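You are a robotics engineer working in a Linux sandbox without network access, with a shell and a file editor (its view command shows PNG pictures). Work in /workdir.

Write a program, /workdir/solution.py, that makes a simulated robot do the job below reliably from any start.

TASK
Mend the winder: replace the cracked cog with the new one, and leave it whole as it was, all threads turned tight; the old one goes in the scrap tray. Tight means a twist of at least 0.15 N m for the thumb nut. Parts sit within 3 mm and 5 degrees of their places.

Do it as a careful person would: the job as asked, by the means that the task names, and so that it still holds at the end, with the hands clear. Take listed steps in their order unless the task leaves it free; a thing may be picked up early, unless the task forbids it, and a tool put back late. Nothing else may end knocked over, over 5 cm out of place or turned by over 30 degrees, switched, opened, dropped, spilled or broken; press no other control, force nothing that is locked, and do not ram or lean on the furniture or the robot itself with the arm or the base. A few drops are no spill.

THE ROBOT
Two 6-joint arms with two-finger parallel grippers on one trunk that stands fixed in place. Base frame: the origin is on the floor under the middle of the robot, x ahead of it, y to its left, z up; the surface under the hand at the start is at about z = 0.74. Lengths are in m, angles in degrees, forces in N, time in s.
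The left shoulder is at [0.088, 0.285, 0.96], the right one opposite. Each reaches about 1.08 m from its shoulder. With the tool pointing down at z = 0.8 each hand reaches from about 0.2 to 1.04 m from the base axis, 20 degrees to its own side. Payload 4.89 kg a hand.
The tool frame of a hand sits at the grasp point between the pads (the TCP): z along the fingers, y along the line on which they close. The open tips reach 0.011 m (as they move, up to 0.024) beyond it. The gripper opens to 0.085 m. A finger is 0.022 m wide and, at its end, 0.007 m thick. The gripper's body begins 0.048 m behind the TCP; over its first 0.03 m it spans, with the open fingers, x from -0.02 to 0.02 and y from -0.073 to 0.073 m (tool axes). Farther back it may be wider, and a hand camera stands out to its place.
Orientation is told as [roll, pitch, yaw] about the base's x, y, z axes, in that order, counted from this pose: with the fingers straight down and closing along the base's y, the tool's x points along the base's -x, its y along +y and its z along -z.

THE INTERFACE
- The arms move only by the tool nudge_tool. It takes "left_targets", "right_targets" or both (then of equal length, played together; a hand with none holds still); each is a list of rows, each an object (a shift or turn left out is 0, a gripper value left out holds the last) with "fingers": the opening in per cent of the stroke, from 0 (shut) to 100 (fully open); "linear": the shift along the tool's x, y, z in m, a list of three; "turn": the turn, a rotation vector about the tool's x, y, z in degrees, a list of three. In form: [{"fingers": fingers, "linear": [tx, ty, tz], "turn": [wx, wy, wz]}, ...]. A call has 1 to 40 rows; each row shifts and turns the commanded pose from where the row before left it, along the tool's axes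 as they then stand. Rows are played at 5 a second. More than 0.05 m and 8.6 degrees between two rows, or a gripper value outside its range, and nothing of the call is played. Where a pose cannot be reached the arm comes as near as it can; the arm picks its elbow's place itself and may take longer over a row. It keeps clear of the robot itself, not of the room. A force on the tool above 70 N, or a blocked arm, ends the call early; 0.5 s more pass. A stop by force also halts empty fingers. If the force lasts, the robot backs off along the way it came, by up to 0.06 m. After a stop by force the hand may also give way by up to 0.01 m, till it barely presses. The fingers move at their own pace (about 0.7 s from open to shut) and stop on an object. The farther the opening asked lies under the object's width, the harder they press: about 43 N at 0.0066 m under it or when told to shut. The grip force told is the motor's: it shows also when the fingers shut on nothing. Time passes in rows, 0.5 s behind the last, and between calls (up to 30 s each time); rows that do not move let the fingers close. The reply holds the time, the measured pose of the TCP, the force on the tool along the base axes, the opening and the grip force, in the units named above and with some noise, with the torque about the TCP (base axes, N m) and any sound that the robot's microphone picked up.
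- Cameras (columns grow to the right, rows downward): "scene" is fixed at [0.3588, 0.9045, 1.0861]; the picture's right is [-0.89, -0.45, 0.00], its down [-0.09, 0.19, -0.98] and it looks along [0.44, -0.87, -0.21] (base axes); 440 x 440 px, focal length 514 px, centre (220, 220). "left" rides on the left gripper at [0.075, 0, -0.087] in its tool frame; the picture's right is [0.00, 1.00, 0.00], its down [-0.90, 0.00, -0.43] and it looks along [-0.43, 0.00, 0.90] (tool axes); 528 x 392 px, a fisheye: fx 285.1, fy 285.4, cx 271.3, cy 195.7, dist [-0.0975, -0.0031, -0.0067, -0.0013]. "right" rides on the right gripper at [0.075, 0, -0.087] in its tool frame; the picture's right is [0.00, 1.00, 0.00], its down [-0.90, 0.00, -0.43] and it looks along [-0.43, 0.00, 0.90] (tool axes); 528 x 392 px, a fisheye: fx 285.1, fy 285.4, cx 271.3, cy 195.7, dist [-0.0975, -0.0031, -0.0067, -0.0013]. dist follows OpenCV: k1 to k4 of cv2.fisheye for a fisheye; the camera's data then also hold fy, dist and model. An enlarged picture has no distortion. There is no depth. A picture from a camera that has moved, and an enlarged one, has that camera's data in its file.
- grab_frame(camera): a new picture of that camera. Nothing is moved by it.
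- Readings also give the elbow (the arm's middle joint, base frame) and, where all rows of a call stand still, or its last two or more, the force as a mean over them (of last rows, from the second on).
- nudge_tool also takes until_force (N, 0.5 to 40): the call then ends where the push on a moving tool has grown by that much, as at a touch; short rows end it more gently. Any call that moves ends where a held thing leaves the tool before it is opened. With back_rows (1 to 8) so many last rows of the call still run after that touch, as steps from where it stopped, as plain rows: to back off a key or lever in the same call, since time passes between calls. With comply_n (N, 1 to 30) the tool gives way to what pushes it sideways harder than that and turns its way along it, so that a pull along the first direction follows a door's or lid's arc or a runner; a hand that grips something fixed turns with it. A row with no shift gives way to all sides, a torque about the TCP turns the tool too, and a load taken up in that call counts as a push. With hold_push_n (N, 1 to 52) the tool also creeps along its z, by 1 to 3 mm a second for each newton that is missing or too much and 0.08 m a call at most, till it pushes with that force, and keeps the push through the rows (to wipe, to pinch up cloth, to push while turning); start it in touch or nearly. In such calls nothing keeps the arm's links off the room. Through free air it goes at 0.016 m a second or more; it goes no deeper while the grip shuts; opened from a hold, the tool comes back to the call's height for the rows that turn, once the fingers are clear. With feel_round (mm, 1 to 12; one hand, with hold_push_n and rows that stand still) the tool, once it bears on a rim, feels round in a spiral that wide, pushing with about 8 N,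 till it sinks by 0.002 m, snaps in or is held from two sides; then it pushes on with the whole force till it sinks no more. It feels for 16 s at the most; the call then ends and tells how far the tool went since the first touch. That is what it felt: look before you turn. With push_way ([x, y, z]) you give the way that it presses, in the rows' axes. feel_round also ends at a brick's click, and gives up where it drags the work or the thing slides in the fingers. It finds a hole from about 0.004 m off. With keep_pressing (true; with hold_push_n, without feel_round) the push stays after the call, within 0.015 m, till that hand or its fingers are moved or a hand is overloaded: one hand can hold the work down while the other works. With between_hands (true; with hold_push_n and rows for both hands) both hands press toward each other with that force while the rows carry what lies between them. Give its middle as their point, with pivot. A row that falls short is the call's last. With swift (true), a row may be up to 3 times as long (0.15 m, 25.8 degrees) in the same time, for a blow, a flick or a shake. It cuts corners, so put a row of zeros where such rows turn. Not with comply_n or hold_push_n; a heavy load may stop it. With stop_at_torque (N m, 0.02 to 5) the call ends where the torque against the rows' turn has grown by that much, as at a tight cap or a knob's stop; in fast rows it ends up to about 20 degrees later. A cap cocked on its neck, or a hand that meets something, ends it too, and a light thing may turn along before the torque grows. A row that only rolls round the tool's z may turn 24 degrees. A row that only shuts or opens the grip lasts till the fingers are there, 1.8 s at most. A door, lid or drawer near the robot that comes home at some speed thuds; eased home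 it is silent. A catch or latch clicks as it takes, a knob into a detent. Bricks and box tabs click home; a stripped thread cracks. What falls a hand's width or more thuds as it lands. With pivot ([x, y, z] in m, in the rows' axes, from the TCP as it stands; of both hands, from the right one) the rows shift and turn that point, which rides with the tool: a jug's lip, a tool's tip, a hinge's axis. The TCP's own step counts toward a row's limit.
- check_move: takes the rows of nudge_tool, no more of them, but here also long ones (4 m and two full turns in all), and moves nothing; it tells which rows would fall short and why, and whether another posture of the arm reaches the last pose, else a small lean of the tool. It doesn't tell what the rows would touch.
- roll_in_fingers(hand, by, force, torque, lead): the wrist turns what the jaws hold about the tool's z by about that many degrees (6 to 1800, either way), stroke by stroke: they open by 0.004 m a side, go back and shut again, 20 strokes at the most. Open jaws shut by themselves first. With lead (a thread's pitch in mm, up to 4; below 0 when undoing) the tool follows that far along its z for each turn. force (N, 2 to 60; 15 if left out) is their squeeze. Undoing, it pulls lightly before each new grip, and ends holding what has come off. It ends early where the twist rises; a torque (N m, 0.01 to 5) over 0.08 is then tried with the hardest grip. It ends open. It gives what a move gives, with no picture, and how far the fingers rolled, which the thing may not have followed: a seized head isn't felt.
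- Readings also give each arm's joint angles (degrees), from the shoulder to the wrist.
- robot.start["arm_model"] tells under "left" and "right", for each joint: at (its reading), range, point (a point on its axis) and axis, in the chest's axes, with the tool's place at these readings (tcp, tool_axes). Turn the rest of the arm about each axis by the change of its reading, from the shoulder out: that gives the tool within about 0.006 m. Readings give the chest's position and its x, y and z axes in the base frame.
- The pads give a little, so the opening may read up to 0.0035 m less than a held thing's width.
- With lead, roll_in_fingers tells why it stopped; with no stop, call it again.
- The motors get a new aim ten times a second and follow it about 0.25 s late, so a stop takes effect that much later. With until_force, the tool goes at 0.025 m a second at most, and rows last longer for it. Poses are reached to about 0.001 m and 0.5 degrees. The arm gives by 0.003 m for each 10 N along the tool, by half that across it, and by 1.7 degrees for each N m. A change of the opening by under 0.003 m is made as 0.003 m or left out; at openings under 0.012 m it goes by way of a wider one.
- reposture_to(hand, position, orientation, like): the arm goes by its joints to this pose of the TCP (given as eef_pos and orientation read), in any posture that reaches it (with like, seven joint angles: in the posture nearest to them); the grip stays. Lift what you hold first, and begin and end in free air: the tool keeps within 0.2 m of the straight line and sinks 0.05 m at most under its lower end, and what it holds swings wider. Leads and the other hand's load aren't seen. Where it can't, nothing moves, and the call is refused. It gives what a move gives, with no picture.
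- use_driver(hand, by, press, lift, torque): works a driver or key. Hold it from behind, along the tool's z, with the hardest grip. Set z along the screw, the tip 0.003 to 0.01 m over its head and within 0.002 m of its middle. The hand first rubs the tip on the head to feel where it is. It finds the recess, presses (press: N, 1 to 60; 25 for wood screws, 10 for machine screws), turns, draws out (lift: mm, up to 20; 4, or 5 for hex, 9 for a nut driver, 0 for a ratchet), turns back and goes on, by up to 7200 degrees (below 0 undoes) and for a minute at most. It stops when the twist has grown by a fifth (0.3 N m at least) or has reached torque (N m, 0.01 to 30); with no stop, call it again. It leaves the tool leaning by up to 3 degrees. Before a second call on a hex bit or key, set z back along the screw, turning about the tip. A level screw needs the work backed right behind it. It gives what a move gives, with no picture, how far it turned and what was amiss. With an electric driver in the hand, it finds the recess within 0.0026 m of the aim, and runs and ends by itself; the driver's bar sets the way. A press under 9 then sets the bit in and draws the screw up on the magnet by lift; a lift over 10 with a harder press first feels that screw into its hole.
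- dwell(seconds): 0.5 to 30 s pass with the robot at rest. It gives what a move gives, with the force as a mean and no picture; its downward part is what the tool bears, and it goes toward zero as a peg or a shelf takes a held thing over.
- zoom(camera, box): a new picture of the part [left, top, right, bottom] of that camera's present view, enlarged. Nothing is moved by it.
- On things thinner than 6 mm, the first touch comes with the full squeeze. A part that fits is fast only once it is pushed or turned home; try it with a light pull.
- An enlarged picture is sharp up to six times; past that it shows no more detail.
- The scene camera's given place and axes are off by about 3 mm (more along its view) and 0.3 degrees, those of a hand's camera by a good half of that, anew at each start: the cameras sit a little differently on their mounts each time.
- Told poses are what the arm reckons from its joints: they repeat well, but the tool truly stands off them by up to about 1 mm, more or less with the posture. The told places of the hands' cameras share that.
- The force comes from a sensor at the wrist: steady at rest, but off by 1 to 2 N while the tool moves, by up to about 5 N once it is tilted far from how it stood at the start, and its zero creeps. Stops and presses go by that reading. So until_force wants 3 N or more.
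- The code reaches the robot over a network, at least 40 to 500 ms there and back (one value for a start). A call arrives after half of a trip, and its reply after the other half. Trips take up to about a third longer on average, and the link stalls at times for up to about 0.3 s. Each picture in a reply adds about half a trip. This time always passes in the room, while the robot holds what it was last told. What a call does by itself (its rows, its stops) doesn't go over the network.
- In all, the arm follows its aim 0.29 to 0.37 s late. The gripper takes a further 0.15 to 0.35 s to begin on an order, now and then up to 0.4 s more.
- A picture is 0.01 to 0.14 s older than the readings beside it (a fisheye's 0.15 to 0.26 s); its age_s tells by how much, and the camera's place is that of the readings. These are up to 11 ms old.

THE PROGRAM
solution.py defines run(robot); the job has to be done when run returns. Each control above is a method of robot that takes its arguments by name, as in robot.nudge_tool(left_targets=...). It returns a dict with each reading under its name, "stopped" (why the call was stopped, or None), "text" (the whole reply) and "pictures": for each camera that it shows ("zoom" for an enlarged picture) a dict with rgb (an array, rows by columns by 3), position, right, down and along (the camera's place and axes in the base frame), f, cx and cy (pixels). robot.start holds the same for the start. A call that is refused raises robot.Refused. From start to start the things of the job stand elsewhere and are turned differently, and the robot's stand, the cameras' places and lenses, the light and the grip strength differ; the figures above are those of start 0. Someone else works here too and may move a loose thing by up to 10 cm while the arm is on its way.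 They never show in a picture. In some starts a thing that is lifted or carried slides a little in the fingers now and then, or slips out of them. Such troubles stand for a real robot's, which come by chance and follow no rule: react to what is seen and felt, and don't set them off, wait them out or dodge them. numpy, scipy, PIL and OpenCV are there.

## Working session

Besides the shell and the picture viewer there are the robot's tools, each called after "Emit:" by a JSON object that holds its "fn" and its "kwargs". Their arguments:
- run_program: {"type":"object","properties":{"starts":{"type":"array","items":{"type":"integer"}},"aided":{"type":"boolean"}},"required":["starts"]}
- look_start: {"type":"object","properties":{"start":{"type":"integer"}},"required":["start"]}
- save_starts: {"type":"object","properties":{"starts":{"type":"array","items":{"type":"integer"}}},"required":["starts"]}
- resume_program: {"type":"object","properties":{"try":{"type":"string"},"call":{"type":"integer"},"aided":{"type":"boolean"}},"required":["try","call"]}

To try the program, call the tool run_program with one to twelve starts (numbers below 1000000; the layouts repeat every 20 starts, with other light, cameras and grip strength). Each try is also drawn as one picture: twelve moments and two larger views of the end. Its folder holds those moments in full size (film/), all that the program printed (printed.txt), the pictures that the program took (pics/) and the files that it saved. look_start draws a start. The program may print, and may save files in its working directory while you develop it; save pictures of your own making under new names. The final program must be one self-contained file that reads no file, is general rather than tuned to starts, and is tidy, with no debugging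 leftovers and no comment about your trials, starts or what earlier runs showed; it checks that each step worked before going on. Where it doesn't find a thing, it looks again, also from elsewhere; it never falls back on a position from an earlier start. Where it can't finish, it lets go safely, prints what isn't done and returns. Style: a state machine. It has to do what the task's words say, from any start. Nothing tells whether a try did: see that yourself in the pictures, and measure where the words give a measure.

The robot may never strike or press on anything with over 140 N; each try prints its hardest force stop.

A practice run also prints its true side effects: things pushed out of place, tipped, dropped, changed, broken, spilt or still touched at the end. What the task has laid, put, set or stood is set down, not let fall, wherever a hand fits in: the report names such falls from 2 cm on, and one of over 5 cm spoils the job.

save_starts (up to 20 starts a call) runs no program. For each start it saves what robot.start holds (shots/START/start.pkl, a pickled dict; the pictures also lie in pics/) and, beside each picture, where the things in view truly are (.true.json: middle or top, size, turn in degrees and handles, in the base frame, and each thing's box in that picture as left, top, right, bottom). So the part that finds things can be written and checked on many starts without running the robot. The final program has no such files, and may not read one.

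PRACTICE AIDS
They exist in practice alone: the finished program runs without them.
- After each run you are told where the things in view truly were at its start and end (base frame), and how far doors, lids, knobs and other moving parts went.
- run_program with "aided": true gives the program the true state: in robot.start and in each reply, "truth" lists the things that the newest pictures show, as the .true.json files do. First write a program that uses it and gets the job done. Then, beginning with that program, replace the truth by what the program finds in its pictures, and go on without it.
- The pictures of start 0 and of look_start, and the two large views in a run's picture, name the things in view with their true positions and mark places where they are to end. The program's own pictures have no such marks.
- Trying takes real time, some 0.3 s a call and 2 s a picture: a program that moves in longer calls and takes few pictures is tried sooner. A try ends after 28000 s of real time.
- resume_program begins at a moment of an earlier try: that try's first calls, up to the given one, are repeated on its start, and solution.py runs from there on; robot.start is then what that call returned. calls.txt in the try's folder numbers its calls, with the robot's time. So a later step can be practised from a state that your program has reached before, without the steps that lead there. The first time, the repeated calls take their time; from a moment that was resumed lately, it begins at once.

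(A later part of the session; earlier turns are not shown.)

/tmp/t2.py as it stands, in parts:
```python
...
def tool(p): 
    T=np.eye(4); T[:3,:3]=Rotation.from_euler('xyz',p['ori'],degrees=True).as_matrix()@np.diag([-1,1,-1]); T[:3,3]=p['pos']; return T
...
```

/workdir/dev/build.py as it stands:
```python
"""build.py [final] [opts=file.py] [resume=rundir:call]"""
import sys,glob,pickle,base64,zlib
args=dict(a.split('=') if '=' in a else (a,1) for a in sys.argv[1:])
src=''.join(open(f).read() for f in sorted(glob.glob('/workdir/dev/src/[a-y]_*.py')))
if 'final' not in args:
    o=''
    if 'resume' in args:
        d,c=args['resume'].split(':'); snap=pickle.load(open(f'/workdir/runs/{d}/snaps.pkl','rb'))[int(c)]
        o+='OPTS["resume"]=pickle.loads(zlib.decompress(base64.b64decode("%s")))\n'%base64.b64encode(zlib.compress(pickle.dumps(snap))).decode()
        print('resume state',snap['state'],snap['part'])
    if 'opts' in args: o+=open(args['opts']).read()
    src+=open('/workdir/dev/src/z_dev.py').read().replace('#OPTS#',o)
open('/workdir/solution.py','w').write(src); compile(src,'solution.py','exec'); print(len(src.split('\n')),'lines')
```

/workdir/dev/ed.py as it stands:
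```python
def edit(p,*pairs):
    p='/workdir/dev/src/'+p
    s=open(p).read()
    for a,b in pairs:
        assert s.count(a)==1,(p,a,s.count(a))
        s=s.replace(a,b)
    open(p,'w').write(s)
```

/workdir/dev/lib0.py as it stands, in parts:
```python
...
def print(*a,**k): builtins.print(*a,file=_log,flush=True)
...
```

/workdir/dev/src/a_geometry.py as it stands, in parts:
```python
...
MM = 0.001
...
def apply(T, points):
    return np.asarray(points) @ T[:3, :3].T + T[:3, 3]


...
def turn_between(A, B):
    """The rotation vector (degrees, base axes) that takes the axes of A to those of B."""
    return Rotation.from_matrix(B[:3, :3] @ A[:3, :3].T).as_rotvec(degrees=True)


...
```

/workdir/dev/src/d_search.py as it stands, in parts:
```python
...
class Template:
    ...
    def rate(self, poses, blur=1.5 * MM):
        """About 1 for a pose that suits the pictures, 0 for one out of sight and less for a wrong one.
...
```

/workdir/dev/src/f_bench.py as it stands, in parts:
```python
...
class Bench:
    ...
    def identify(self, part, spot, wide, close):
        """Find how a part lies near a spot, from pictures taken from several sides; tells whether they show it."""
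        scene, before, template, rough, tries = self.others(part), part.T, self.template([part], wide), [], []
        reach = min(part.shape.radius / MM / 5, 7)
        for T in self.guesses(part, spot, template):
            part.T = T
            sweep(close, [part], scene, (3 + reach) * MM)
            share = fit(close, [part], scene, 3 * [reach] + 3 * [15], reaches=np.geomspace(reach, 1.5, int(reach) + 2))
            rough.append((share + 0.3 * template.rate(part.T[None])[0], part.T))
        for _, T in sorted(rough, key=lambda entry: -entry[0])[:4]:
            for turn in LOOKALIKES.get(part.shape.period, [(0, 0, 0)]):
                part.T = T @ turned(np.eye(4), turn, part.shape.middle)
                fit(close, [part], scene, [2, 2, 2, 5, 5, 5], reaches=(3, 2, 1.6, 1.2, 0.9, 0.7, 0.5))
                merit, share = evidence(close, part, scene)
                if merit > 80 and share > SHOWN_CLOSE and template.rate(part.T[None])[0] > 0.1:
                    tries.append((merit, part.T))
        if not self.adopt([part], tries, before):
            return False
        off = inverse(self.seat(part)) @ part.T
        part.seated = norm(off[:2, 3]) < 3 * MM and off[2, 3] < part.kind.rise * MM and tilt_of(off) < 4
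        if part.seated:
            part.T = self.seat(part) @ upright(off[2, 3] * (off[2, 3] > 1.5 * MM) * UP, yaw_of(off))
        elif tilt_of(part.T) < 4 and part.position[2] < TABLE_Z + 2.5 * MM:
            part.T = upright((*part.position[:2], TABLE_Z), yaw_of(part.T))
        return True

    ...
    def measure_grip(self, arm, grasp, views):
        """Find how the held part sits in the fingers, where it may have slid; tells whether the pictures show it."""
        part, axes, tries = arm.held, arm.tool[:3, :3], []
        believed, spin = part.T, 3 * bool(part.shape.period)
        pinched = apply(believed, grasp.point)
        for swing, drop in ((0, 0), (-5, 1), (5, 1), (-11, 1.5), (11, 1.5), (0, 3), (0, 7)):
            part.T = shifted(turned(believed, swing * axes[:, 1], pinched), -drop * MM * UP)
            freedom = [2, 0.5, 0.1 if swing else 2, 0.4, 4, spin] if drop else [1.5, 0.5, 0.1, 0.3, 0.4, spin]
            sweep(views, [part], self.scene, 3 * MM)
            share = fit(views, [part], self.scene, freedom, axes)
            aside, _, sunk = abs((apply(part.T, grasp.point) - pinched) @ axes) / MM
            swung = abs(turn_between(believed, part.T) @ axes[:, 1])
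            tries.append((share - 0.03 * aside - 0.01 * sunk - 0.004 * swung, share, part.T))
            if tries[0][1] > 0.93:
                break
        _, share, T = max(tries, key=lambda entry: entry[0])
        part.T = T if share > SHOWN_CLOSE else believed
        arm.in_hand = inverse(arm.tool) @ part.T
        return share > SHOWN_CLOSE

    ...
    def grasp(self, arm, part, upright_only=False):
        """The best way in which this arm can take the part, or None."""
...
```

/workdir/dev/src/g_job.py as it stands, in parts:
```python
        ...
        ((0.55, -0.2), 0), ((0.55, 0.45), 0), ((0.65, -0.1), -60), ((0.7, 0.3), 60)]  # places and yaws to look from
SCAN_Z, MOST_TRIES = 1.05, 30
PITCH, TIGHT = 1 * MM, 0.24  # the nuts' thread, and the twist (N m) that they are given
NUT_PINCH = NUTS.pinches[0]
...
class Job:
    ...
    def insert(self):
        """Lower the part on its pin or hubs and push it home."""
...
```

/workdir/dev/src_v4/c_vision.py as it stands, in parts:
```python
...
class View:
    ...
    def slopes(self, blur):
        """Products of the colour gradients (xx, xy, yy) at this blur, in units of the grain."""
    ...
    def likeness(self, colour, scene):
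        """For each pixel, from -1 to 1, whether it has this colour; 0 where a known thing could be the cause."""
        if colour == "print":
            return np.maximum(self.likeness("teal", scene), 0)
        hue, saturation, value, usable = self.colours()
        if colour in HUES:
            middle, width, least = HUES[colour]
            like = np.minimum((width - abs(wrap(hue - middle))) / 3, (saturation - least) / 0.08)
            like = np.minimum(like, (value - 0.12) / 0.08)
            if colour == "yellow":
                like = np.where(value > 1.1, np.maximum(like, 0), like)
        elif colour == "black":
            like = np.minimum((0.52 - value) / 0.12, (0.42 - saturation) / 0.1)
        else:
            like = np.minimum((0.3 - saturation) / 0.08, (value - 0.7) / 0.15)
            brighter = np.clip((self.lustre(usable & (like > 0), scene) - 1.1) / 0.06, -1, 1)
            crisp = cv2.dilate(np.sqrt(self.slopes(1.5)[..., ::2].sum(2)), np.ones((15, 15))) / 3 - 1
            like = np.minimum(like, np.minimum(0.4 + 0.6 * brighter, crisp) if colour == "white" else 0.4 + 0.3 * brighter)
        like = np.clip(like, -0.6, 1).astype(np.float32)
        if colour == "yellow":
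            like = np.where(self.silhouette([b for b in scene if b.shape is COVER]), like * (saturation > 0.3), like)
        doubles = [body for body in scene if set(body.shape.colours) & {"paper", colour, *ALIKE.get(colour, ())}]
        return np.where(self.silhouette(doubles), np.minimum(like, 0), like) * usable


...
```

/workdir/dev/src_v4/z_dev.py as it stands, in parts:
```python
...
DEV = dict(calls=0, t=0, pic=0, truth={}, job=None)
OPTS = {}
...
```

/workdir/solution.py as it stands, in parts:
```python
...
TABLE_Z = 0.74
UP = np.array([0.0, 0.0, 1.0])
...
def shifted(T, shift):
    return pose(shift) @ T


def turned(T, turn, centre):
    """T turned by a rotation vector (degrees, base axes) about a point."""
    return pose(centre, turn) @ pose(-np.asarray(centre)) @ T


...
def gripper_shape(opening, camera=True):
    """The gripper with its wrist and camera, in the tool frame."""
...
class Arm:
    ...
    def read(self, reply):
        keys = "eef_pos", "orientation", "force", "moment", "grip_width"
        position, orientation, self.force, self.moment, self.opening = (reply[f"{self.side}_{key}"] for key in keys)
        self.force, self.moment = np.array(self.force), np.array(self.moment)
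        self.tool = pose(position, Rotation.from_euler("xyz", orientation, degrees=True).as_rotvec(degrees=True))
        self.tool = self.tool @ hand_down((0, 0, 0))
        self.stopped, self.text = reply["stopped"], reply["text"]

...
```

```bash
cd /workdir; cat > /tmp/e3.py <<'EOF'
import sys; sys.path.insert(0,'dev')
from ed import edit
edit('f_bench.py',
('''            aside, _, sunk = abs((apply(part.T, grasp.point) - pinched) @ axes) / MM
            swung = abs(turn_between(believed, part.T) @ axes[:, 1])
            tries.append((share - 0.03 * aside - 0.01 * sunk - 0.004 * swung, share, part.T))
            if tries[0][1] > 0.93:
''','''            aside = abs((apply(part.T, grasp.point) - pinched) @ axes[:, 0]) / MM
            tries.append((share - 0.1 * bool(drop) - 0.03 * aside, share, part.T))
            if tries[0][1] > 0.9:
'''),
("template.rate(part.T[None])[0] > 0.1:","template.rate(part.T[None])[0] > 0.25:"))
EOF
python3 /tmp/e3.py; cat > /tmp/o_none.py <<'EOF'
def _hook(j,name):
    if name=="fit_part" or DEV["calls"]>800: return "stop"
OPTS["hook"]=_hook
EOF
python3 dev/build.py opts=/tmp/o_none.py resume=022_start29:642; sed -n 1,5p runs/022_start29/calls.txt; sed -n 640,646p runs/022_start29/calls.txt | cut -c1-200
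```

```text
resume state slide_out crank
1974 lines
1 1.3 s nudge_tool
2 5.4 s nudge_tool
3 7.0 s nudge_tool
4 9.5 s nudge_tool
5 10.0 s grab_frame
640 1712.4 s nudge_tool
641 1712.7 s grab_frame
642 1713.3 s zoom
643 1747.4 s nudge_tool
644 1751.0 s nudge_tool
645 1755.5 s nudge_tool
646 1757.3 s nudge_tool
```

Emit:
{"fn": "resume_program", "kwargs": {"try": "022_start29", "call": 642, "aided": true}}

```text
start 29: the program ran to its end; ended at 1848 s after 45 calls; force stops 0; side effects: yw crank is still touched; picture: runs/023_start29/film.png
truly, at the start (base frame, m): large gear middle [0.8, 0.14, 0.785], turned -90.0 degrees; cog middle [0.813, -0.104, 0.761], turned 122.0 degrees; gear cover middle [0.8, 0.11, 0.78], turned -90.0 degrees; yarn core middle [0.8, 0.062, 0.841], turned -90.0 degrees; thumb nut middle [0.8, 0.217, 0.79], turned -90.0 degrees; thumb nut middle [0.8, 0.004, 0.79], turned -90.0 degrees; crank middle [0.8, 0.157, 0.819], turned -90.0 degrees; cracked cog middle [0.8, 0.062, 0.785], turned -90.0 degrees; scrap top [0.752, -0.245, 0.744], turned -92.0 degrees; scrap tray middle [0.752, -0.245, 0.752], turned -92.0 degrees; winder base middle [0.803, 0.093, 0.811], turned -90.0 degrees
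truly, at the end (base frame, m): large gear middle [0.8, 0.139, 0.785], turned -88.0 degrees; cog middle [0.799, 0.062, 0.785], turned 119.0 degrees; gear cover middle [0.8, 0.11, 0.78], turned -90.0 degrees; yarn core middle [0.799, 0.062, 0.841], turned -35.0 degrees; thumb nut middle [0.8, 0.216, 0.79], turned 56.0 degrees; thumb nut middle [0.799, 0.003, 0.79], turned 57.0 degrees; crank middle [0.674, 0.187, 0.776], turned -66.0 degrees; cracked cog middle [0.75, -0.247, 0.765], turned -90.0 degrees; scrap top [0.752, -0.245, 0.744], turned -92.0 degrees; winder base middle [0.803, 0.092, 0.811], turned -90.0 degrees; scrap tray middle [0.752, -0.245, 0.752], turned -92.0 degrees; leaflet middle [1.125, 0.077, 0.873], turned -102.0 degrees
```

```bash
cd /workdir; cut -c1-240 runs/023_start29/log.txt
```

```text
[#643 t1715] slide_out fit crank left tries 4
      play#645 13 {'until_force': 3.5} tool [719.3 173.9 789.6] yaw 0.2 e [0. 0. 0.] F [ 0.7 -0.6  0.8] M [0.08 0.1  0.  ] w 0.0 stopped in row 13   the force on the tool changed 
      play#646 22 {'hold_push_n': 5} tool [685.7 176.5 789.7] yaw 0.1 e [1.31 0.42 0.14] F [ 2.9 -1.6  5.4] M [ 0.06  0.09 -0.02] w 0.0   
      play#647 4  tool [684.4 176.4 836.9] yaw 0.1 e [-1.13 -0.19 -2.8 ] F [ 0.9 -0.7 -0.5] M [ 0.1   0.14 -0.03] w 0.0   
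[#647 t1732] search fit crank left tries 4
    spots crank p001,p002,p003 [[690.0, 201.0, 760.0], [848.0, 192.0, 772.0], [856.0, 81.0, 794.0], [825.0, 75.0, 765.0], [557.0, -131.0, 766.0], [820.0, 238.0, 764.0]] TRUE [688. 199. 751.] yaw -59.0 tilt 90 z [0.734, 0.767] 7.9s
    identify crank p004,p006,p008 spot [690.46 200.66 760.47] True [0.66, 0.66, 0.6, 0.6] rate [0.87] (676.1,171.1,752.2) yaw 29.8 tilt 87.8 mid [677.98 197.87 752.53] seated False TRUE [688. 199. 751.] yaw -59.0 tilt 90 z [0.734, 0.767] 25
[#662 t1770] judge fit crank left tries 5
[#662 t1770] locate fit crank left tries 5
    grasp left True None 0.1s
    grasp right True None 0.1s
    grasp left False ((0, 40, 37), False, array([-16.47,  28.34,  30.16])) 0.1s
    missing p010 [] [0.48, 0.53] 0.2s
    grasp left True None 0.1s
    grasp right True None 0.1s
    grasp left False ((0, 40, 37), False, array([-16.47,  28.34,  30.16])) 0.1s
    measure crank p011 True [0.7] (676.4,171.0,752.2) yaw 30.8 tilt 87.8 0.2s
[#666 t1803] take fit crank left tries 6
      play#668 5 {'until_force': 6} tool [694.7 228.4 767.4] yaw 31.1 e [ 0.11  0.16 -0.18] F [ 0.6 -1.   0.4] M [ 0.1   0.06 -0.11] w 36.0   
[#670 t1811] lift fit crank left tries 6
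      play#671 4 {'until_force': 18} tool [694.8 228.3 779.2] yaw 31.1 e [ 0.19  0.06 -0.35] F [ 1.2 -1.3 -0.5] M [ 0.12  0.17 -0.18] w 15.6   
[#671 t1812] deliver fit crank left tries 6
[#671 t1812] put_down fit crank left tries 6
    grasp left True ((0, 0, 9), True, array([  0.  ,  -0.  , -67.19])) 0.2s
    place (-120.0,60.0,0.0) yaw 23.2 tilt 0.0 0.3s
    grip p012 True [0.67, 0.65, 0.63, 0.37, 0.57, 0.38, 0.37] off (-1.4,0.2,-0.1) yaw -0.1 tilt 0.2 0.4s
      play#675 10 {'until_force': 3.5} tool [649.5 197.9 785.9] yaw 31.5 e [0. 0. 0.] F [1.3 0.6 3.1] M [-0.18  0.3   0.  ] w 15.6 stopped in row 9 ( the force on the tool changed  
    measure crank p013 True [0.71] (680.2,170.1,740.0) yaw 21.2 tilt 0.0 0.2s
[#678 t1826] locate fit crank left tries 6
    grasp left True ((0, 0, 9), True, array([  0.  ,  -0.  , -68.78])) 0.2s
    missing p014 [] [0.48, 0.6] 0.2s
    grasp left True ((0, 0, 9), True, array([  0.  ,  -0.  , -68.78])) 0.2s
    measure crank p015 True [0.73] (681.7,171.3,740.0) yaw 24.0 tilt 0.0 0.1s
[#682 t1837] take fit crank left tries 7
      play#684 11 {'until_force': 6} tool [682.1 171.1 766.8] yaw -65.9 e [ 0.35 -0.28 -0.11] F [0.7 0.1 0.4] M [-0.04  0.1   0.  ] w 46.1   
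[#686 t1846] lift fit crank left tries 7
      play#687 4 {'until_force': 18} tool [681.7 171.4 779. ] yaw -65.9 e [-0.21  0.14  0.14] F [ 0.6 -0.4 -0.8] M [ 0.03  0.09 -0.02] w 26.0   
[#687 t1847] deliver fit crank left tries 7
[#687 t1847] fit_part fit crank left tries 7
```

```bash
cd /workdir; python3 dev/build.py final; awk 'length>120{print FILENAME":"FNR": "length": "$0}' dev/src/[a-y]*.py; python3 - <<'EOF'
import ast,re,collections
src=open('/workdir/solution.py').read(); t=ast.parse(src)
names=set()
for n in ast.walk(t):
    if isinstance(n,(ast.FunctionDef,ast.ClassDef)): names.add(n.name)
    if isinstance(n,ast.Attribute) and isinstance(n.ctx,ast.Store): names.add(n.attr)
    if isinstance(n,ast.Name) and isinstance(n.ctx,ast.Store): names.add(n.id)
    if isinstance(n,ast.arg): names.add(n.arg)
loads=collections.Counter([n.id for n in ast.walk(t) if isinstance(n,ast.Name) and isinstance(n.ctx,ast.Load)]+[n.attr for n in ast.walk(t) if isinstance(n,ast.Attribute) and isinstance(n.ctx,ast.Load)])
print([n for n in names if not loads[n]])
for f in ast.walk(t):
    if isinstance(f,ast.FunctionDef):
        st={n.id for n in ast.walk(f) if isinstance(n,ast.Name) and isinstance(n.ctx,ast.Store)}|{a.arg for a in f.args.args}
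        ld={n.id for n in ast.walk(f) if isinstance(n,ast.Name) and isinstance(n.ctx,ast.Load)}
        u=st-ld-{'_','self'}
        if u: print(f.name,u)
EOF
python3 -m pyflakes solution.py 2>&1 | head; python3 -m pycodestyle --max-line-length=120 solution.py 2>&1 | head
```

```text
1857 lines
dev/src/c_vision.py:135: 123:             like = np.minimum(like, np.minimum(0.4 + 0.6 * brighter, crisp) if colour == "white" else 0.4 + 0.3 * brighter)
dev/src/e_arm.py:165: 121:             picture = self.robot.zoom(camera=self.side, box=[u - half, v - half, u + half, v + half])["pictures"]["zoom"]
dev/src/f_bench.py:86: 123:     lowest = min((gripper_shape(round(opening, 3)).points @ tool[2, :3]).min() for opening in (grasp.width, grasp.opening))
dev/src/g_job.py:133: 124:             for place, yaw, y, size in ((0, -0.04), -90, 0.03, 0.07), ((0.02, 0), 0, 0, 0.125), ((0, 0.11), 90, 0.06, 0.07):
dev/src/g_job.py:390: 121:         path = [shifted(turned(arm.aim, -7.5 * k * UP, centre), -min(k / 3, 1 + k / 20) * MM * UP) for k in range(1, 25)]
['_']
edges {'eye'}
python3.13: No module named pyflakes
python3.13: No module named pycodestyle
```

```bash
cd /workdir; cat > /tmp/e4.py <<'EOF'
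import sys; sys.path.insert(0,'dev')
from ed import edit
edit('c_vision.py',
('''            crisp = cv2.dilate(np.sqrt(self.slopes(1.5)[..., ::2].sum(2)), np.ones((15, 15))) / 3 - 1
            like = np.minimum(like, np.minimum(0.4 + 0.6 * brighter, crisp) if colour == "white" else 0.4 + 0.3 * brighter)
''','''            like = np.minimum(like, 0.4 + (0.6 if colour == "white" else 0.3) * brighter)
            if colour == "white":
                edges_nearby = cv2.dilate(np.sqrt(self.slopes(1.5)[..., ::2].sum(2)), np.ones((15, 15)))
                like = np.minimum(like, edges_nearby / 3 - 1)
'''))
edit('e_arm.py',
('''            picture = self.robot.zoom(camera=self.side, box=[u - half, v - half, u + half, v + half])["pictures"]["zoom"]
''','''            box = [u - half, v - half, u + half, v + half]
            picture = self.robot.zoom(camera=self.side, box=box)["pictures"]["zoom"]
'''))
edit('f_bench.py',
('''    lowest = min((gripper_shape(round(opening, 3)).points @ tool[2, :3]).min() for opening in (grasp.width, grasp.opening))
    return max(TABLE_Z + 0.8 * MM - tool[2, 3] - lowest, 0)
''','''    points = np.vstack([gripper_shape(round(opening, 3)).points for opening in (grasp.width, grasp.opening)])
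    return max(TABLE_Z + 0.8 * MM - tool[2, 3] - (points @ tool[2, :3]).min(), 0)
'''))
edit('g_job.py',
('''            for place, yaw, y, size in ((0, -0.04), -90, 0.03, 0.07), ((0.02, 0), 0, 0, 0.125), ((0, 0.11), 90, 0.06, 0.07):
''','''            for place, yaw, y, size in WINDER_VIEWS:
'''),
('''SCAN_Z, MOST_TRIES = 1.05, 30
''','''WINDER_VIEWS = [((0, -0.04), -90, 0.03, 0.07), ((0.02, 0), 0, 0, 0.125),
                ((0, 0.11), 90, 0.06, 0.07)]  # the same over the winder, with the y and size of what is enlarged
SCAN_Z, MOST_TRIES = 1.05, 30
'''),
('''        path = [shifted(turned(arm.aim, -7.5 * k * UP, centre), -min(k / 3, 1 + k / 20) * MM * UP) for k in range(1, 25)]
''','''        path = [shifted(turned(arm.aim, -7.5 * k * UP, centre), -min(k / 3, 1 + k / 20) * MM * UP)
                for k in range(1, 25)]
'''))
EOF
python3 /tmp/e4.py; python3 dev/build.py final; awk 'length>120{print FILENAME":"FNR}' solution.py; grep -n -B3 -A1 "^# -----" solution.py | grep -v "^--" | cut -c1-90 | head -60; cp -r dev/src dev/src_v5
```

```text
1863 lines
25-    """The hand has lost what it held."""
26-
27-
28:# ---------------------------------------------------------------- poses
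29-
90-    return vectors / (norm(vectors)[..., None] + 1e-12)
91-
92-
93:# ---------------------------------------------------------------- shapes
94-
288-        return (self.heights[self.cells(points)] - points[..., 2]).max(-1)
289-
290-
291:# ---------------------------------------------------------------- the things of the j
292-
402-        return Rotation.from_euler("zx", [(0, 0)] + self.kind.rests, degrees=True)
403-
404-
405:# ---------------------------------------------------------------- pictures
406-
554-    return values.reshape(-1, *image.shape[2:])[:len(flat)].reshape(*uv.shape[:-1], *i
555-
556-
557:# ---------------------------------------------------------------- fitting shapes to e
558-
684-               mount=[2, 2, 3, 0.3, 0.3, 0.3])
685-
686-
687:# ---------------------------------------------------------------- searching by colour
688-
821-        return self.climb(seeds, wander, 6, 1 if near is None else 6)
822-
823-
824:# ---------------------------------------------------------------- the arms
825-
1024-        return self.reaches(goal, scene) and self.reaches(shifted(goal, 0.08 * UP), s
1025-
1026-
1027:# ---------------------------------------------------------------- what stands on the
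1028-
1372-                    makeshift = T if makeshift is None else makeshift
1373-        return makeshift
1374-
1375:# ---------------------------------------------------------------- the job
1376-
```

```bash
cd /workdir; echo >> dev/src/f_bench.py; python3 dev/build.py final; sed -n 1372,1379p solution.py; tail -c 300 solution.py; cp solution.py dev/final_v5.py
```

```text
1864 lines
                    makeshift = T if makeshift is None else makeshift
        return makeshift


# ---------------------------------------------------------------- the job

STEPS = [("take off", "crank"), ("take off", "core"), ("take off", "left nut"), ("take off", "right nut"),
         ("take off", "cover"), ("scrap", "old cog"), ("fit", "new cog"), ("fit", "cover"),
robot):
    job = Job(robot)
    try:
        job.run()
    except (Trouble, robot.Refused) as trouble:
        undone = ", ".join(f"{task} the {name}" for task, name in job.steps) or "the last look at the work"
        print(f"Stopped, because {trouble}. Not done: {undone}.")
        job.give_up()
```

Emit:
{"fn": "run_program", "kwargs": {"starts": [32,33,34,35,36,37,38,39,40,41,42,43]}}

```text
start 32: the program ran to its end; ended at 1058 s after 533 calls; force stops 0; side effects: none; picture: runs/024_start32/film.png
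truly, at the start (base frame, m): large gear middle [0.75, 0.14, 0.785], turned -90.0 degrees; cog middle [0.641, -0.177, 0.761], turned -18.0 degrees; gear cover middle [0.75, 0.11, 0.78], turned -90.0 degrees; yarn core middle [0.75, 0.062, 0.841], turned -90.0 degrees; thumb nut middle [0.75, 0.217, 0.79], turned -90.0 degrees; thumb nut middle [0.75, 0.004, 0.79], turned -90.0 degrees; crank middle [0.75, 0.157, 0.819], turned -90.0 degrees; scrap top [0.747, -0.18, 0.744], turned 1.0 degrees; scrap tray middle [0.747, -0.18, 0.752], turned 1.0 degrees; winder base middle [0.753, 0.093, 0.811], turned -90.0 degrees
truly, at the end (base frame, m): large gear middle [0.749, 0.139, 0.785], turned -90.0 degrees; gear cover middle [0.75, 0.11, 0.78], turned -90.0 degrees; yarn core middle [0.749, 0.062, 0.841], turned -90.0 degrees; thumb nut middle [0.749, 0.216, 0.79], turned 58.0 degrees; thumb nut middle [0.749, 0.003, 0.79], turned 61.0 degrees; crank middle [0.749, 0.157, 0.819], turned -90.0 degrees; cracked cog middle [0.746, -0.179, 0.765], turned -89.0 degrees; scrap top [0.747, -0.18, 0.744], turned 1.0 degrees

start 33: the program ran to its end; ended at 1015 s after 482 calls; force stops 0; side effects: none; picture: runs/024_start33/film.png
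truly, at the start (base frame, m): large gear middle [0.65, 0.14, 0.785], turned -90.0 degrees; cog middle [0.679, -0.156, 0.761], turned 171.0 degrees; gear cover middle [0.65, 0.111, 0.78], turned -90.0 degrees; yarn core middle [0.65, 0.062, 0.841], turned -90.0 degrees; thumb nut middle [0.65, 0.217, 0.79], turned -90.0 degrees; thumb nut middle [0.65, 0.004, 0.79], turned -90.0 degrees; crank middle [0.65, 0.158, 0.819], turned -90.0 degrees; cracked cog middle [0.65, 0.062, 0.785], turned -90.0 degrees; scrap top [0.554, -0.209, 0.744], turned -41.0 degrees; scrap tray middle [0.554, -0.209, 0.752], turned -41.0 degrees; winder base middle [0.653, 0.093, 0.811], turned -90.0 degrees; leaflet middle [0.89, 0.11, 0.873], turned -76.0 degrees
truly, at the end (base frame, m): large gear middle [0.649, 0.14, 0.785], turned -90.0 degrees; cog middle [0.649, 0.062, 0.785], turned 164.0 degrees; gear cover middle [0.65, 0.11, 0.78], turned -90.0 degrees; yarn core middle [0.649, 0.062, 0.841], turned -90.0 degrees; thumb nut middle [0.65, 0.217, 0.79], turned 55.0 degrees; thumb nut middle [0.649, 0.004, 0.79], turned 53.0 degrees; crank middle [0.649, 0.157, 0.819], turned -90.0 degrees; cracked cog middle [0.555, -0.208, 0.765], turned -90.0 degrees; scrap top [0.554, -0.209, 0.744], turned -41.0 degrees

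start 34: the program ran to its end; ended at 1299 s after 542 calls; force stops 0; side effects: none; picture: runs/024_start34/film.png
truly, at the start (base frame, m): large gear middle [0.75, 0.29, 0.785], turned -90.0 degrees; cog middle [0.689, -0.097, 0.761], turned 41.0 degrees; gear cover middle [0.75, 0.261, 0.78], turned -90.0 degrees; yarn core middle [0.75, 0.212, 0.841], turned -90.0 degrees; thumb nut middle [0.75, 0.367, 0.79], turned -90.0 degrees; thumb nut middle [0.75, 0.154, 0.79], turned -90.0 degrees; crank middle [0.75, 0.308, 0.819], turned -90.0 degrees; scrap top [0.91, -0.113, 0.744], turned -78.0 degrees; winder base middle [0.753, 0.243, 0.811], turned -90.0 degrees; scrap tray middle [0.91, -0.113, 0.752], turned -78.0 degrees
truly, at the end (base frame, m): large gear middle [0.749, 0.29, 0.785], turned -90.0 degrees; cog middle [0.748, 0.212, 0.785], turned 60.0 degrees; gear cover middle [0.748, 0.26, 0.78], turned -90.0 degrees; yarn core middle [0.748, 0.212, 0.841], turned -90.0 degrees; thumb nut middle [0.749, 0.367, 0.79], turned 63.0 degrees; thumb nut middle [0.748, 0.154, 0.79], turned 51.0 degrees; crank middle [0.749, 0.307, 0.819], turned -91.0 degrees; cracked cog middle [0.909, -0.113, 0.765], turned -88.0 degrees; scrap top [0.91, -0.113, 0.744], turned -78.0 degrees

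start 35: the program ran to its end; ended at 1128 s after 500 calls; force stops 0; side effects: none; picture: runs/024_start35/film.png
truly, at the start (base frame, m): large gear middle [0.65, 0.09, 0.785], turned -90.0 degrees; cog middle [0.628, -0.148, 0.761], turned -66.0 degrees; gear cover middle [0.65, 0.06, 0.78], turned -90.0 degrees; yarn core middle [0.65, 0.012, 0.841], turned -90.0 degrees; thumb nut middle [0.65, 0.167, 0.79], turned -90.0 degrees; thumb nut middle [0.65, -0.046, 0.79], turned -90.0 degrees; crank middle [0.65, 0.107, 0.819], turned -90.0 degrees; scrap top [0.739, -0.323, 0.744], turned -96.0 degrees; scrap tray middle [0.739, -0.323, 0.752], turned -96.0 degrees; winder base middle [0.653, 0.043, 0.811], turned -90.0 degrees; leaflet middle [0.909, -0.015, 0.873], turned -82.0 degrees
truly, at the end (base frame, m): large gear middle [0.648, 0.09, 0.785], turned -90.0 degrees; cog middle [0.648, 0.012, 0.785], turned -60.0 degrees; gear cover middle [0.649, 0.061, 0.78], turned -90.0 degrees; yarn core middle [0.649, 0.012, 0.841], turned -90.0 degrees; thumb nut middle [0.649, 0.167, 0.79], turned -119.0 degrees; thumb nut middle [0.648, -0.046, 0.79], turned 57.0 degrees; crank middle [0.648, 0.108, 0.819], turned -90.0 degrees; cracked cog middle [0.736, -0.32, 0.765], turned -91.0 degrees; scrap top [0.739, -0.323, 0.744], turned -96.0 degrees

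start 36: the program ran to its end; ended at 1030 s after 517 calls; force stops 0; side effects: none; picture: runs/024_start36/film.png
truly, at the start (base frame, m): large gear middle [0.65, 0.14, 0.785], turned -90.0 degrees; cog middle [0.497, -0.062, 0.761], turned -28.0 degrees; gear cover middle [0.65, 0.11, 0.78], turned -90.0 degrees; yarn core middle [0.65, 0.062, 0.841], turned -90.0 degrees; thumb nut middle [0.65, 0.217, 0.79], turned -90.0 degrees; thumb nut middle [0.65, 0.004, 0.79], turned -90.0 degrees; crank middle [0.65, 0.157, 0.819], turned -90.0 degrees; scrap top [0.614, -0.145, 0.744], turned -15.0 degrees; scrap tray middle [0.614, -0.145, 0.752], turned -15.0 degrees; winder base middle [0.653, 0.093, 0.811], turned -90.0 degrees
truly, at the end (base frame, m): large gear middle [0.648, 0.14, 0.785], turned -90.0 degrees; gear cover middle [0.649, 0.11, 0.78], turned -90.0 degrees; yarn core middle [0.648, 0.061, 0.841], turned -90.0 degrees; thumb nut middle [0.649, 0.217, 0.79], turned 57.0 degrees; thumb nut middle [0.648, 0.004, 0.79], turned -102.0 degrees; crank middle [0.649, 0.157, 0.819], turned -91.0 degrees; cracked cog middle [0.612, -0.144, 0.765], turned -90.0 degrees; scrap top [0.614, -0.145, 0.744], turned -15.0 degrees

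start 37: the program ran to its end; ended at 1336 s after 612 calls; force stops 0; side effects: none; picture: runs/024_start37/film.png
truly, at the start (base frame, m): large gear middle [0.7, 0.29, 0.785], turned -90.0 degrees; cog middle [0.759, -0.009, 0.761], turned 104.0 degrees; gear cover middle [0.7, 0.26, 0.78], turned -90.0 degrees; yarn core middle [0.7, 0.212, 0.841], turned -90.0 degrees; thumb nut middle [0.7, 0.367, 0.79], turned -90.0 degrees; thumb nut middle [0.7, 0.154, 0.79], turned -90.0 degrees; crank middle [0.7, 0.307, 0.819], turned -90.0 degrees; cracked cog middle [0.7, 0.212, 0.785], turned -90.0 degrees; scrap top [0.648, 0.009, 0.744], turned 77.0 degrees; scrap tray middle [0.648, 0.009, 0.752], turned 77.0 degrees; winder base middle [0.703, 0.243, 0.811], turned -90.0 degrees
truly, at the end (base frame, m): large gear middle [0.698, 0.289, 0.785], turned -90.0 degrees; cog middle [0.698, 0.211, 0.785], turned 104.0 degrees; gear cover middle [0.698, 0.26, 0.78], turned -90.0 degrees; yarn core middle [0.698, 0.211, 0.841], turned -90.0 degrees; thumb nut middle [0.698, 0.366, 0.79], turned 66.0 degrees; thumb nut middle [0.698, 0.153, 0.79], turned 61.0 degrees; crank middle [0.698, 0.307, 0.819], turned -90.0 degrees; cracked cog middle [0.65, 0.008, 0.765], turned -82.0 degrees; scrap top [0.648, 0.009, 0.744], turned 77.0 degrees

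start 38: the program ran to its end; ended at 1061 s after 471 calls; force stops 0; side effects: none; picture: runs/024_start38/film.png
truly, at the start (base frame, m): large gear middle [0.7, 0.14, 0.785], turned -90.0 degrees; cog middle [0.72, -0.113, 0.761], turned -129.0 degrees; gear cover middle [0.7, 0.11, 0.78], turned -90.0 degrees; yarn core middle [0.7, 0.062, 0.841], turned -90.0 degrees; thumb nut middle [0.7, 0.217, 0.79], turned -90.0 degrees; thumb nut middle [0.7, 0.004, 0.79], turned -90.0 degrees; crank middle [0.7, 0.157, 0.819], turned -90.0 degrees; cracked cog middle [0.7, 0.062, 0.785], turned -90.0 degrees; scrap top [0.641, -0.23, 0.744], turned -78.0 degrees; scrap tray middle [0.641, -0.23, 0.752], turned -78.0 degrees; winder base middle [0.703, 0.093, 0.811], turned -90.0 degrees
truly, at the end (base frame, m): large gear middle [0.7, 0.14, 0.785], turned -90.0 degrees; cog middle [0.699, 0.062, 0.785], turned -122.0 degrees; gear cover middle [0.699, 0.11, 0.78], turned -90.0 degrees; yarn core middle [0.699, 0.062, 0.841], turned -90.0 degrees; thumb nut middle [0.7, 0.217, 0.79], turned 56.0 degrees; thumb nut middle [0.698, 0.004, 0.79], turned 55.0 degrees; crank middle [0.7, 0.158, 0.819], turned -91.0 degrees; cracked cog middle [0.64, -0.23, 0.765], turned -91.0 degrees; scrap top [0.641, -0.23, 0.744], turned -78.0 degrees

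start 39: the program ran to its end; ended at 1082 s after 501 calls; force stops 0; side effects: none; picture: runs/024_start39/film.png
truly, at the start (base frame, m): large gear middle [0.65, 0.29, 0.785], turned -90.0 degrees; cog middle [0.527, 0.119, 0.761], turned -41.0 degrees; gear cover middle [0.65, 0.26, 0.78], turned -90.0 degrees; yarn core middle [0.65, 0.212, 0.841], turned -90.0 degrees; thumb nut middle [0.65, 0.367, 0.79], turned -90.0 degrees; thumb nut middle [0.65, 0.154, 0.79], turned -90.0 degrees; crank middle [0.65, 0.307, 0.819], turned -90.0 degrees; cracked cog middle [0.65, 0.212, 0.785], turned -90.0 degrees; scrap top [0.639, -0.103, 0.744], turned 164.0 degrees; scrap tray middle [0.639, -0.103, 0.752], turned 164.0 degrees; winder base middle [0.653, 0.243, 0.811], turned -90.0 degrees
truly, at the end (base frame, m): large gear middle [0.65, 0.29, 0.785], turned -90.0 degrees; cog middle [0.649, 0.212, 0.785], turned -46.0 degrees; gear cover middle [0.65, 0.261, 0.78], turned -91.0 degrees; yarn core middle [0.649, 0.211, 0.841], turned -90.0 degrees; thumb nut middle [0.651, 0.367, 0.79], turned 53.0 degrees; thumb nut middle [0.648, 0.154, 0.79], turned 51.0 degrees; crank middle [0.65, 0.307, 0.819], turned -91.0 degrees; cracked cog middle [0.643, -0.103, 0.765], turned -90.0 degrees; scrap top [0.639, -0.103, 0.744], turned 164.0 degrees

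start 40: the program ran to its end; ended at 1146 s after 535 calls; force stops 0; side effects: none; picture: runs/024_start40/film.png
truly, at the start (base frame, m): large gear middle [0.7, 0.29, 0.785], turned -90.0 degrees; cog middle [0.569, 0.102, 0.761], turned -102.0 degrees; gear cover middle [0.7, 0.26, 0.78], turned -90.0 degrees; yarn core middle [0.7, 0.212, 0.841], turned -90.0 degrees; thumb nut middle [0.7, 0.367, 0.79], turned -90.0 degrees; thumb nut middle [0.7, 0.154, 0.79], turned -90.0 degrees; crank middle [0.7, 0.307, 0.819], turned -90.0 degrees; cracked cog middle [0.7, 0.212, 0.785], turned -90.0 degrees; scrap top [0.738, -0.049, 0.744], turned -56.0 degrees; scrap tray middle [0.738, -0.049, 0.752], turned -56.0 degrees; winder base middle [0.703, 0.243, 0.811], turned -90.0 degrees
truly, at the end (base frame, m): large gear middle [0.698, 0.289, 0.785], turned -90.0 degrees; cog middle [0.698, 0.211, 0.785], turned -106.0 degrees; gear cover middle [0.697, 0.259, 0.78], turned -90.0 degrees; yarn core middle [0.698, 0.211, 0.841], turned -90.0 degrees; thumb nut middle [0.698, 0.366, 0.79], turned 51.0 degrees; thumb nut middle [0.697, 0.153, 0.79], turned 52.0 degrees; crank middle [0.698, 0.306, 0.819], turned -91.0 degrees; cracked cog middle [0.737, -0.05, 0.765], turned -90.0 degrees; scrap top [0.738, -0.049, 0.744], turned -56.0 degrees

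start 41: the program ran to its end; ended at 1079 s after 514 calls; force stops 0; side effects: none; picture: runs/024_start41/film.png
truly, at the start (base frame, m): large gear middle [0.65, 0.19, 0.785], turned -90.0 degrees; cog middle [0.541, -0.012, 0.761], turned -110.0 degrees; gear cover middle [0.65, 0.16, 0.78], turned -90.0 degrees; yarn core middle [0.65, 0.112, 0.841], turned -90.0 degrees; thumb nut middle [0.65, 0.267, 0.79], turned -90.0 degrees; thumb nut middle [0.65, 0.054, 0.79], turned -90.0 degrees; crank middle [0.65, 0.207, 0.819], turned -90.0 degrees; cracked cog middle [0.65, 0.112, 0.785], turned -90.0 degrees; scrap top [0.675, -0.082, 0.744], turned 101.0 degrees; scrap tray middle [0.675, -0.082, 0.752], turned 101.0 degrees; winder base middle [0.653, 0.143, 0.811], turned -90.0 degrees; leaflet middle [0.864, 0.023, 0.873], turned -90.0 degrees
truly, at the end (base frame, m): large gear middle [0.649, 0.19, 0.785], turned -90.0 degrees; cog middle [0.649, 0.111, 0.785], turned -105.0 degrees; gear cover middle [0.649, 0.16, 0.78], turned -90.0 degrees; yarn core middle [0.648, 0.111, 0.841], turned -90.0 degrees; thumb nut middle [0.649, 0.267, 0.79], turned 51.0 degrees; thumb nut middle [0.649, 0.054, 0.79], turned 56.0 degrees; crank middle [0.65, 0.207, 0.819], turned -91.0 degrees; cracked cog middle [0.674, -0.083, 0.765], turned -91.0 degrees; scrap top [0.675, -0.082, 0.744], turned 101.0 degrees

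start 42: the program ran to its end; ended at 1160 s after 483 calls; force stops 0; side effects: none; picture: runs/024_start42/film.png
truly, at the start (base frame, m): large gear middle [0.65, 0.14, 0.785], turned -90.0 degrees; cog middle [0.482, 0.136, 0.761], turned -85.0 degrees; gear cover middle [0.65, 0.11, 0.78], turned -90.0 degrees; yarn core middle [0.65, 0.062, 0.841], turned -90.0 degrees; thumb nut middle [0.65, 0.217, 0.79], turned -90.0 degrees; thumb nut middle [0.65, 0.004, 0.79], turned -90.0 degrees; crank middle [0.65, 0.157, 0.819], turned -90.0 degrees; scrap top [0.674, -0.224, 0.744], turned -120.0 degrees; scrap tray middle [0.674, -0.224, 0.752], turned -120.0 degrees; winder base middle [0.653, 0.093, 0.811], turned -90.0 degrees; leaflet middle [0.929, 0.202, 0.873], turned -89.0 degrees
truly, at the end (base frame, m): large gear middle [0.649, 0.14, 0.785], turned -90.0 degrees; gear cover middle [0.649, 0.111, 0.78], turned -90.0 degrees; yarn core middle [0.649, 0.062, 0.841], turned -90.0 degrees; thumb nut middle [0.649, 0.217, 0.79], turned 69.0 degrees; thumb nut middle [0.648, 0.004, 0.79], turned 57.0 degrees; crank middle [0.649, 0.157, 0.819], turned -91.0 degrees; cracked cog middle [0.674, -0.222, 0.765], turned -91.0 degrees; scrap top [0.674, -0.224, 0.744], turned -120.0 degrees

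start 43: the program ran to its end; ended at 1113 s after 581 calls; force stops 0; side effects: none; picture: runs/024_start43/film.png
truly, at the start (base frame, m): large gear middle [0.75, 0.29, 0.785], turned -90.0 degrees; cog middle [0.751, 0.011, 0.761], turned 106.0 degrees; gear cover middle [0.75, 0.26, 0.78], turned -90.0 degrees; yarn core middle [0.75, 0.212, 0.841], turned -90.0 degrees; thumb nut middle [0.75, 0.367, 0.79], turned -90.0 degrees; thumb nut middle [0.75, 0.154, 0.79], turned -90.0 degrees; crank middle [0.75, 0.307, 0.819], turned -90.0 degrees; cracked cog middle [0.75, 0.212, 0.785], turned -90.0 degrees; scrap top [0.86, -0.079, 0.744], turned -73.0 degrees; winder base middle [0.753, 0.243, 0.811], turned -90.0 degrees; scrap tray middle [0.86, -0.079, 0.752], turned -73.0 degrees
truly, at the end (base frame, m): large gear middle [0.749, 0.29, 0.785], turned -90.0 degrees; cog middle [0.748, 0.211, 0.785], turned 105.0 degrees; gear cover middle [0.749, 0.26, 0.78], turned -90.0 degrees; yarn core middle [0.748, 0.211, 0.841], turned -90.0 degrees; thumb nut middle [0.749, 0.367, 0.79], turned 58.0 degrees; thumb nut middle [0.748, 0.154, 0.79], turned 50.0 degrees; crank middle [0.749, 0.307, 0.819], turned -91.0 degrees; cracked cog middle [0.858, -0.078, 0.765], turned -91.0 degrees; scrap top [0.86, -0.079, 0.744], turned -73.0 degrees
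```

```bash
cd /workdir; ls runs/024_start35 runs/024_start35/film; ls runs/024_start35/pics | head -5; ls runs/024_start35/pics | wc -l; wc -c runs/024_start*/printed.txt; ls runs/022_start20 | grep -v '^p[0-9]'
```

```text
runs/024_start35:
calls.txt
film
film.png
pics
printed.txt
solution.py

runs/024_start35/film:
00_0s.png
01_50s.png
02_100s.png
03_143s.png
04_205s.png
05_260s.png
06_369s.png
07_462s.png
08_639s.png
09_876s.png
10_975s.png
11_1128s.png
000_left.json
000_left.png
000_right.json
000_right.png
000_scene.json
204
0 runs/024_start32/printed.txt
0 runs/024_start33/printed.txt
0 runs/024_start34/printed.txt
0 runs/024_start35/printed.txt
0 runs/024_start36/printed.txt
0 runs/024_start37/printed.txt
0 runs/024_start38/printed.txt
0 runs/024_start39/printed.txt
0 runs/024_start40/printed.txt
0 runs/024_start41/printed.txt
0 runs/024_start42/printed.txt
0 runs/024_start43/printed.txt
0 total
calls.txt
film
film.png
log.txt
pics
printed.txt
snaps.pkl
solution.py
```

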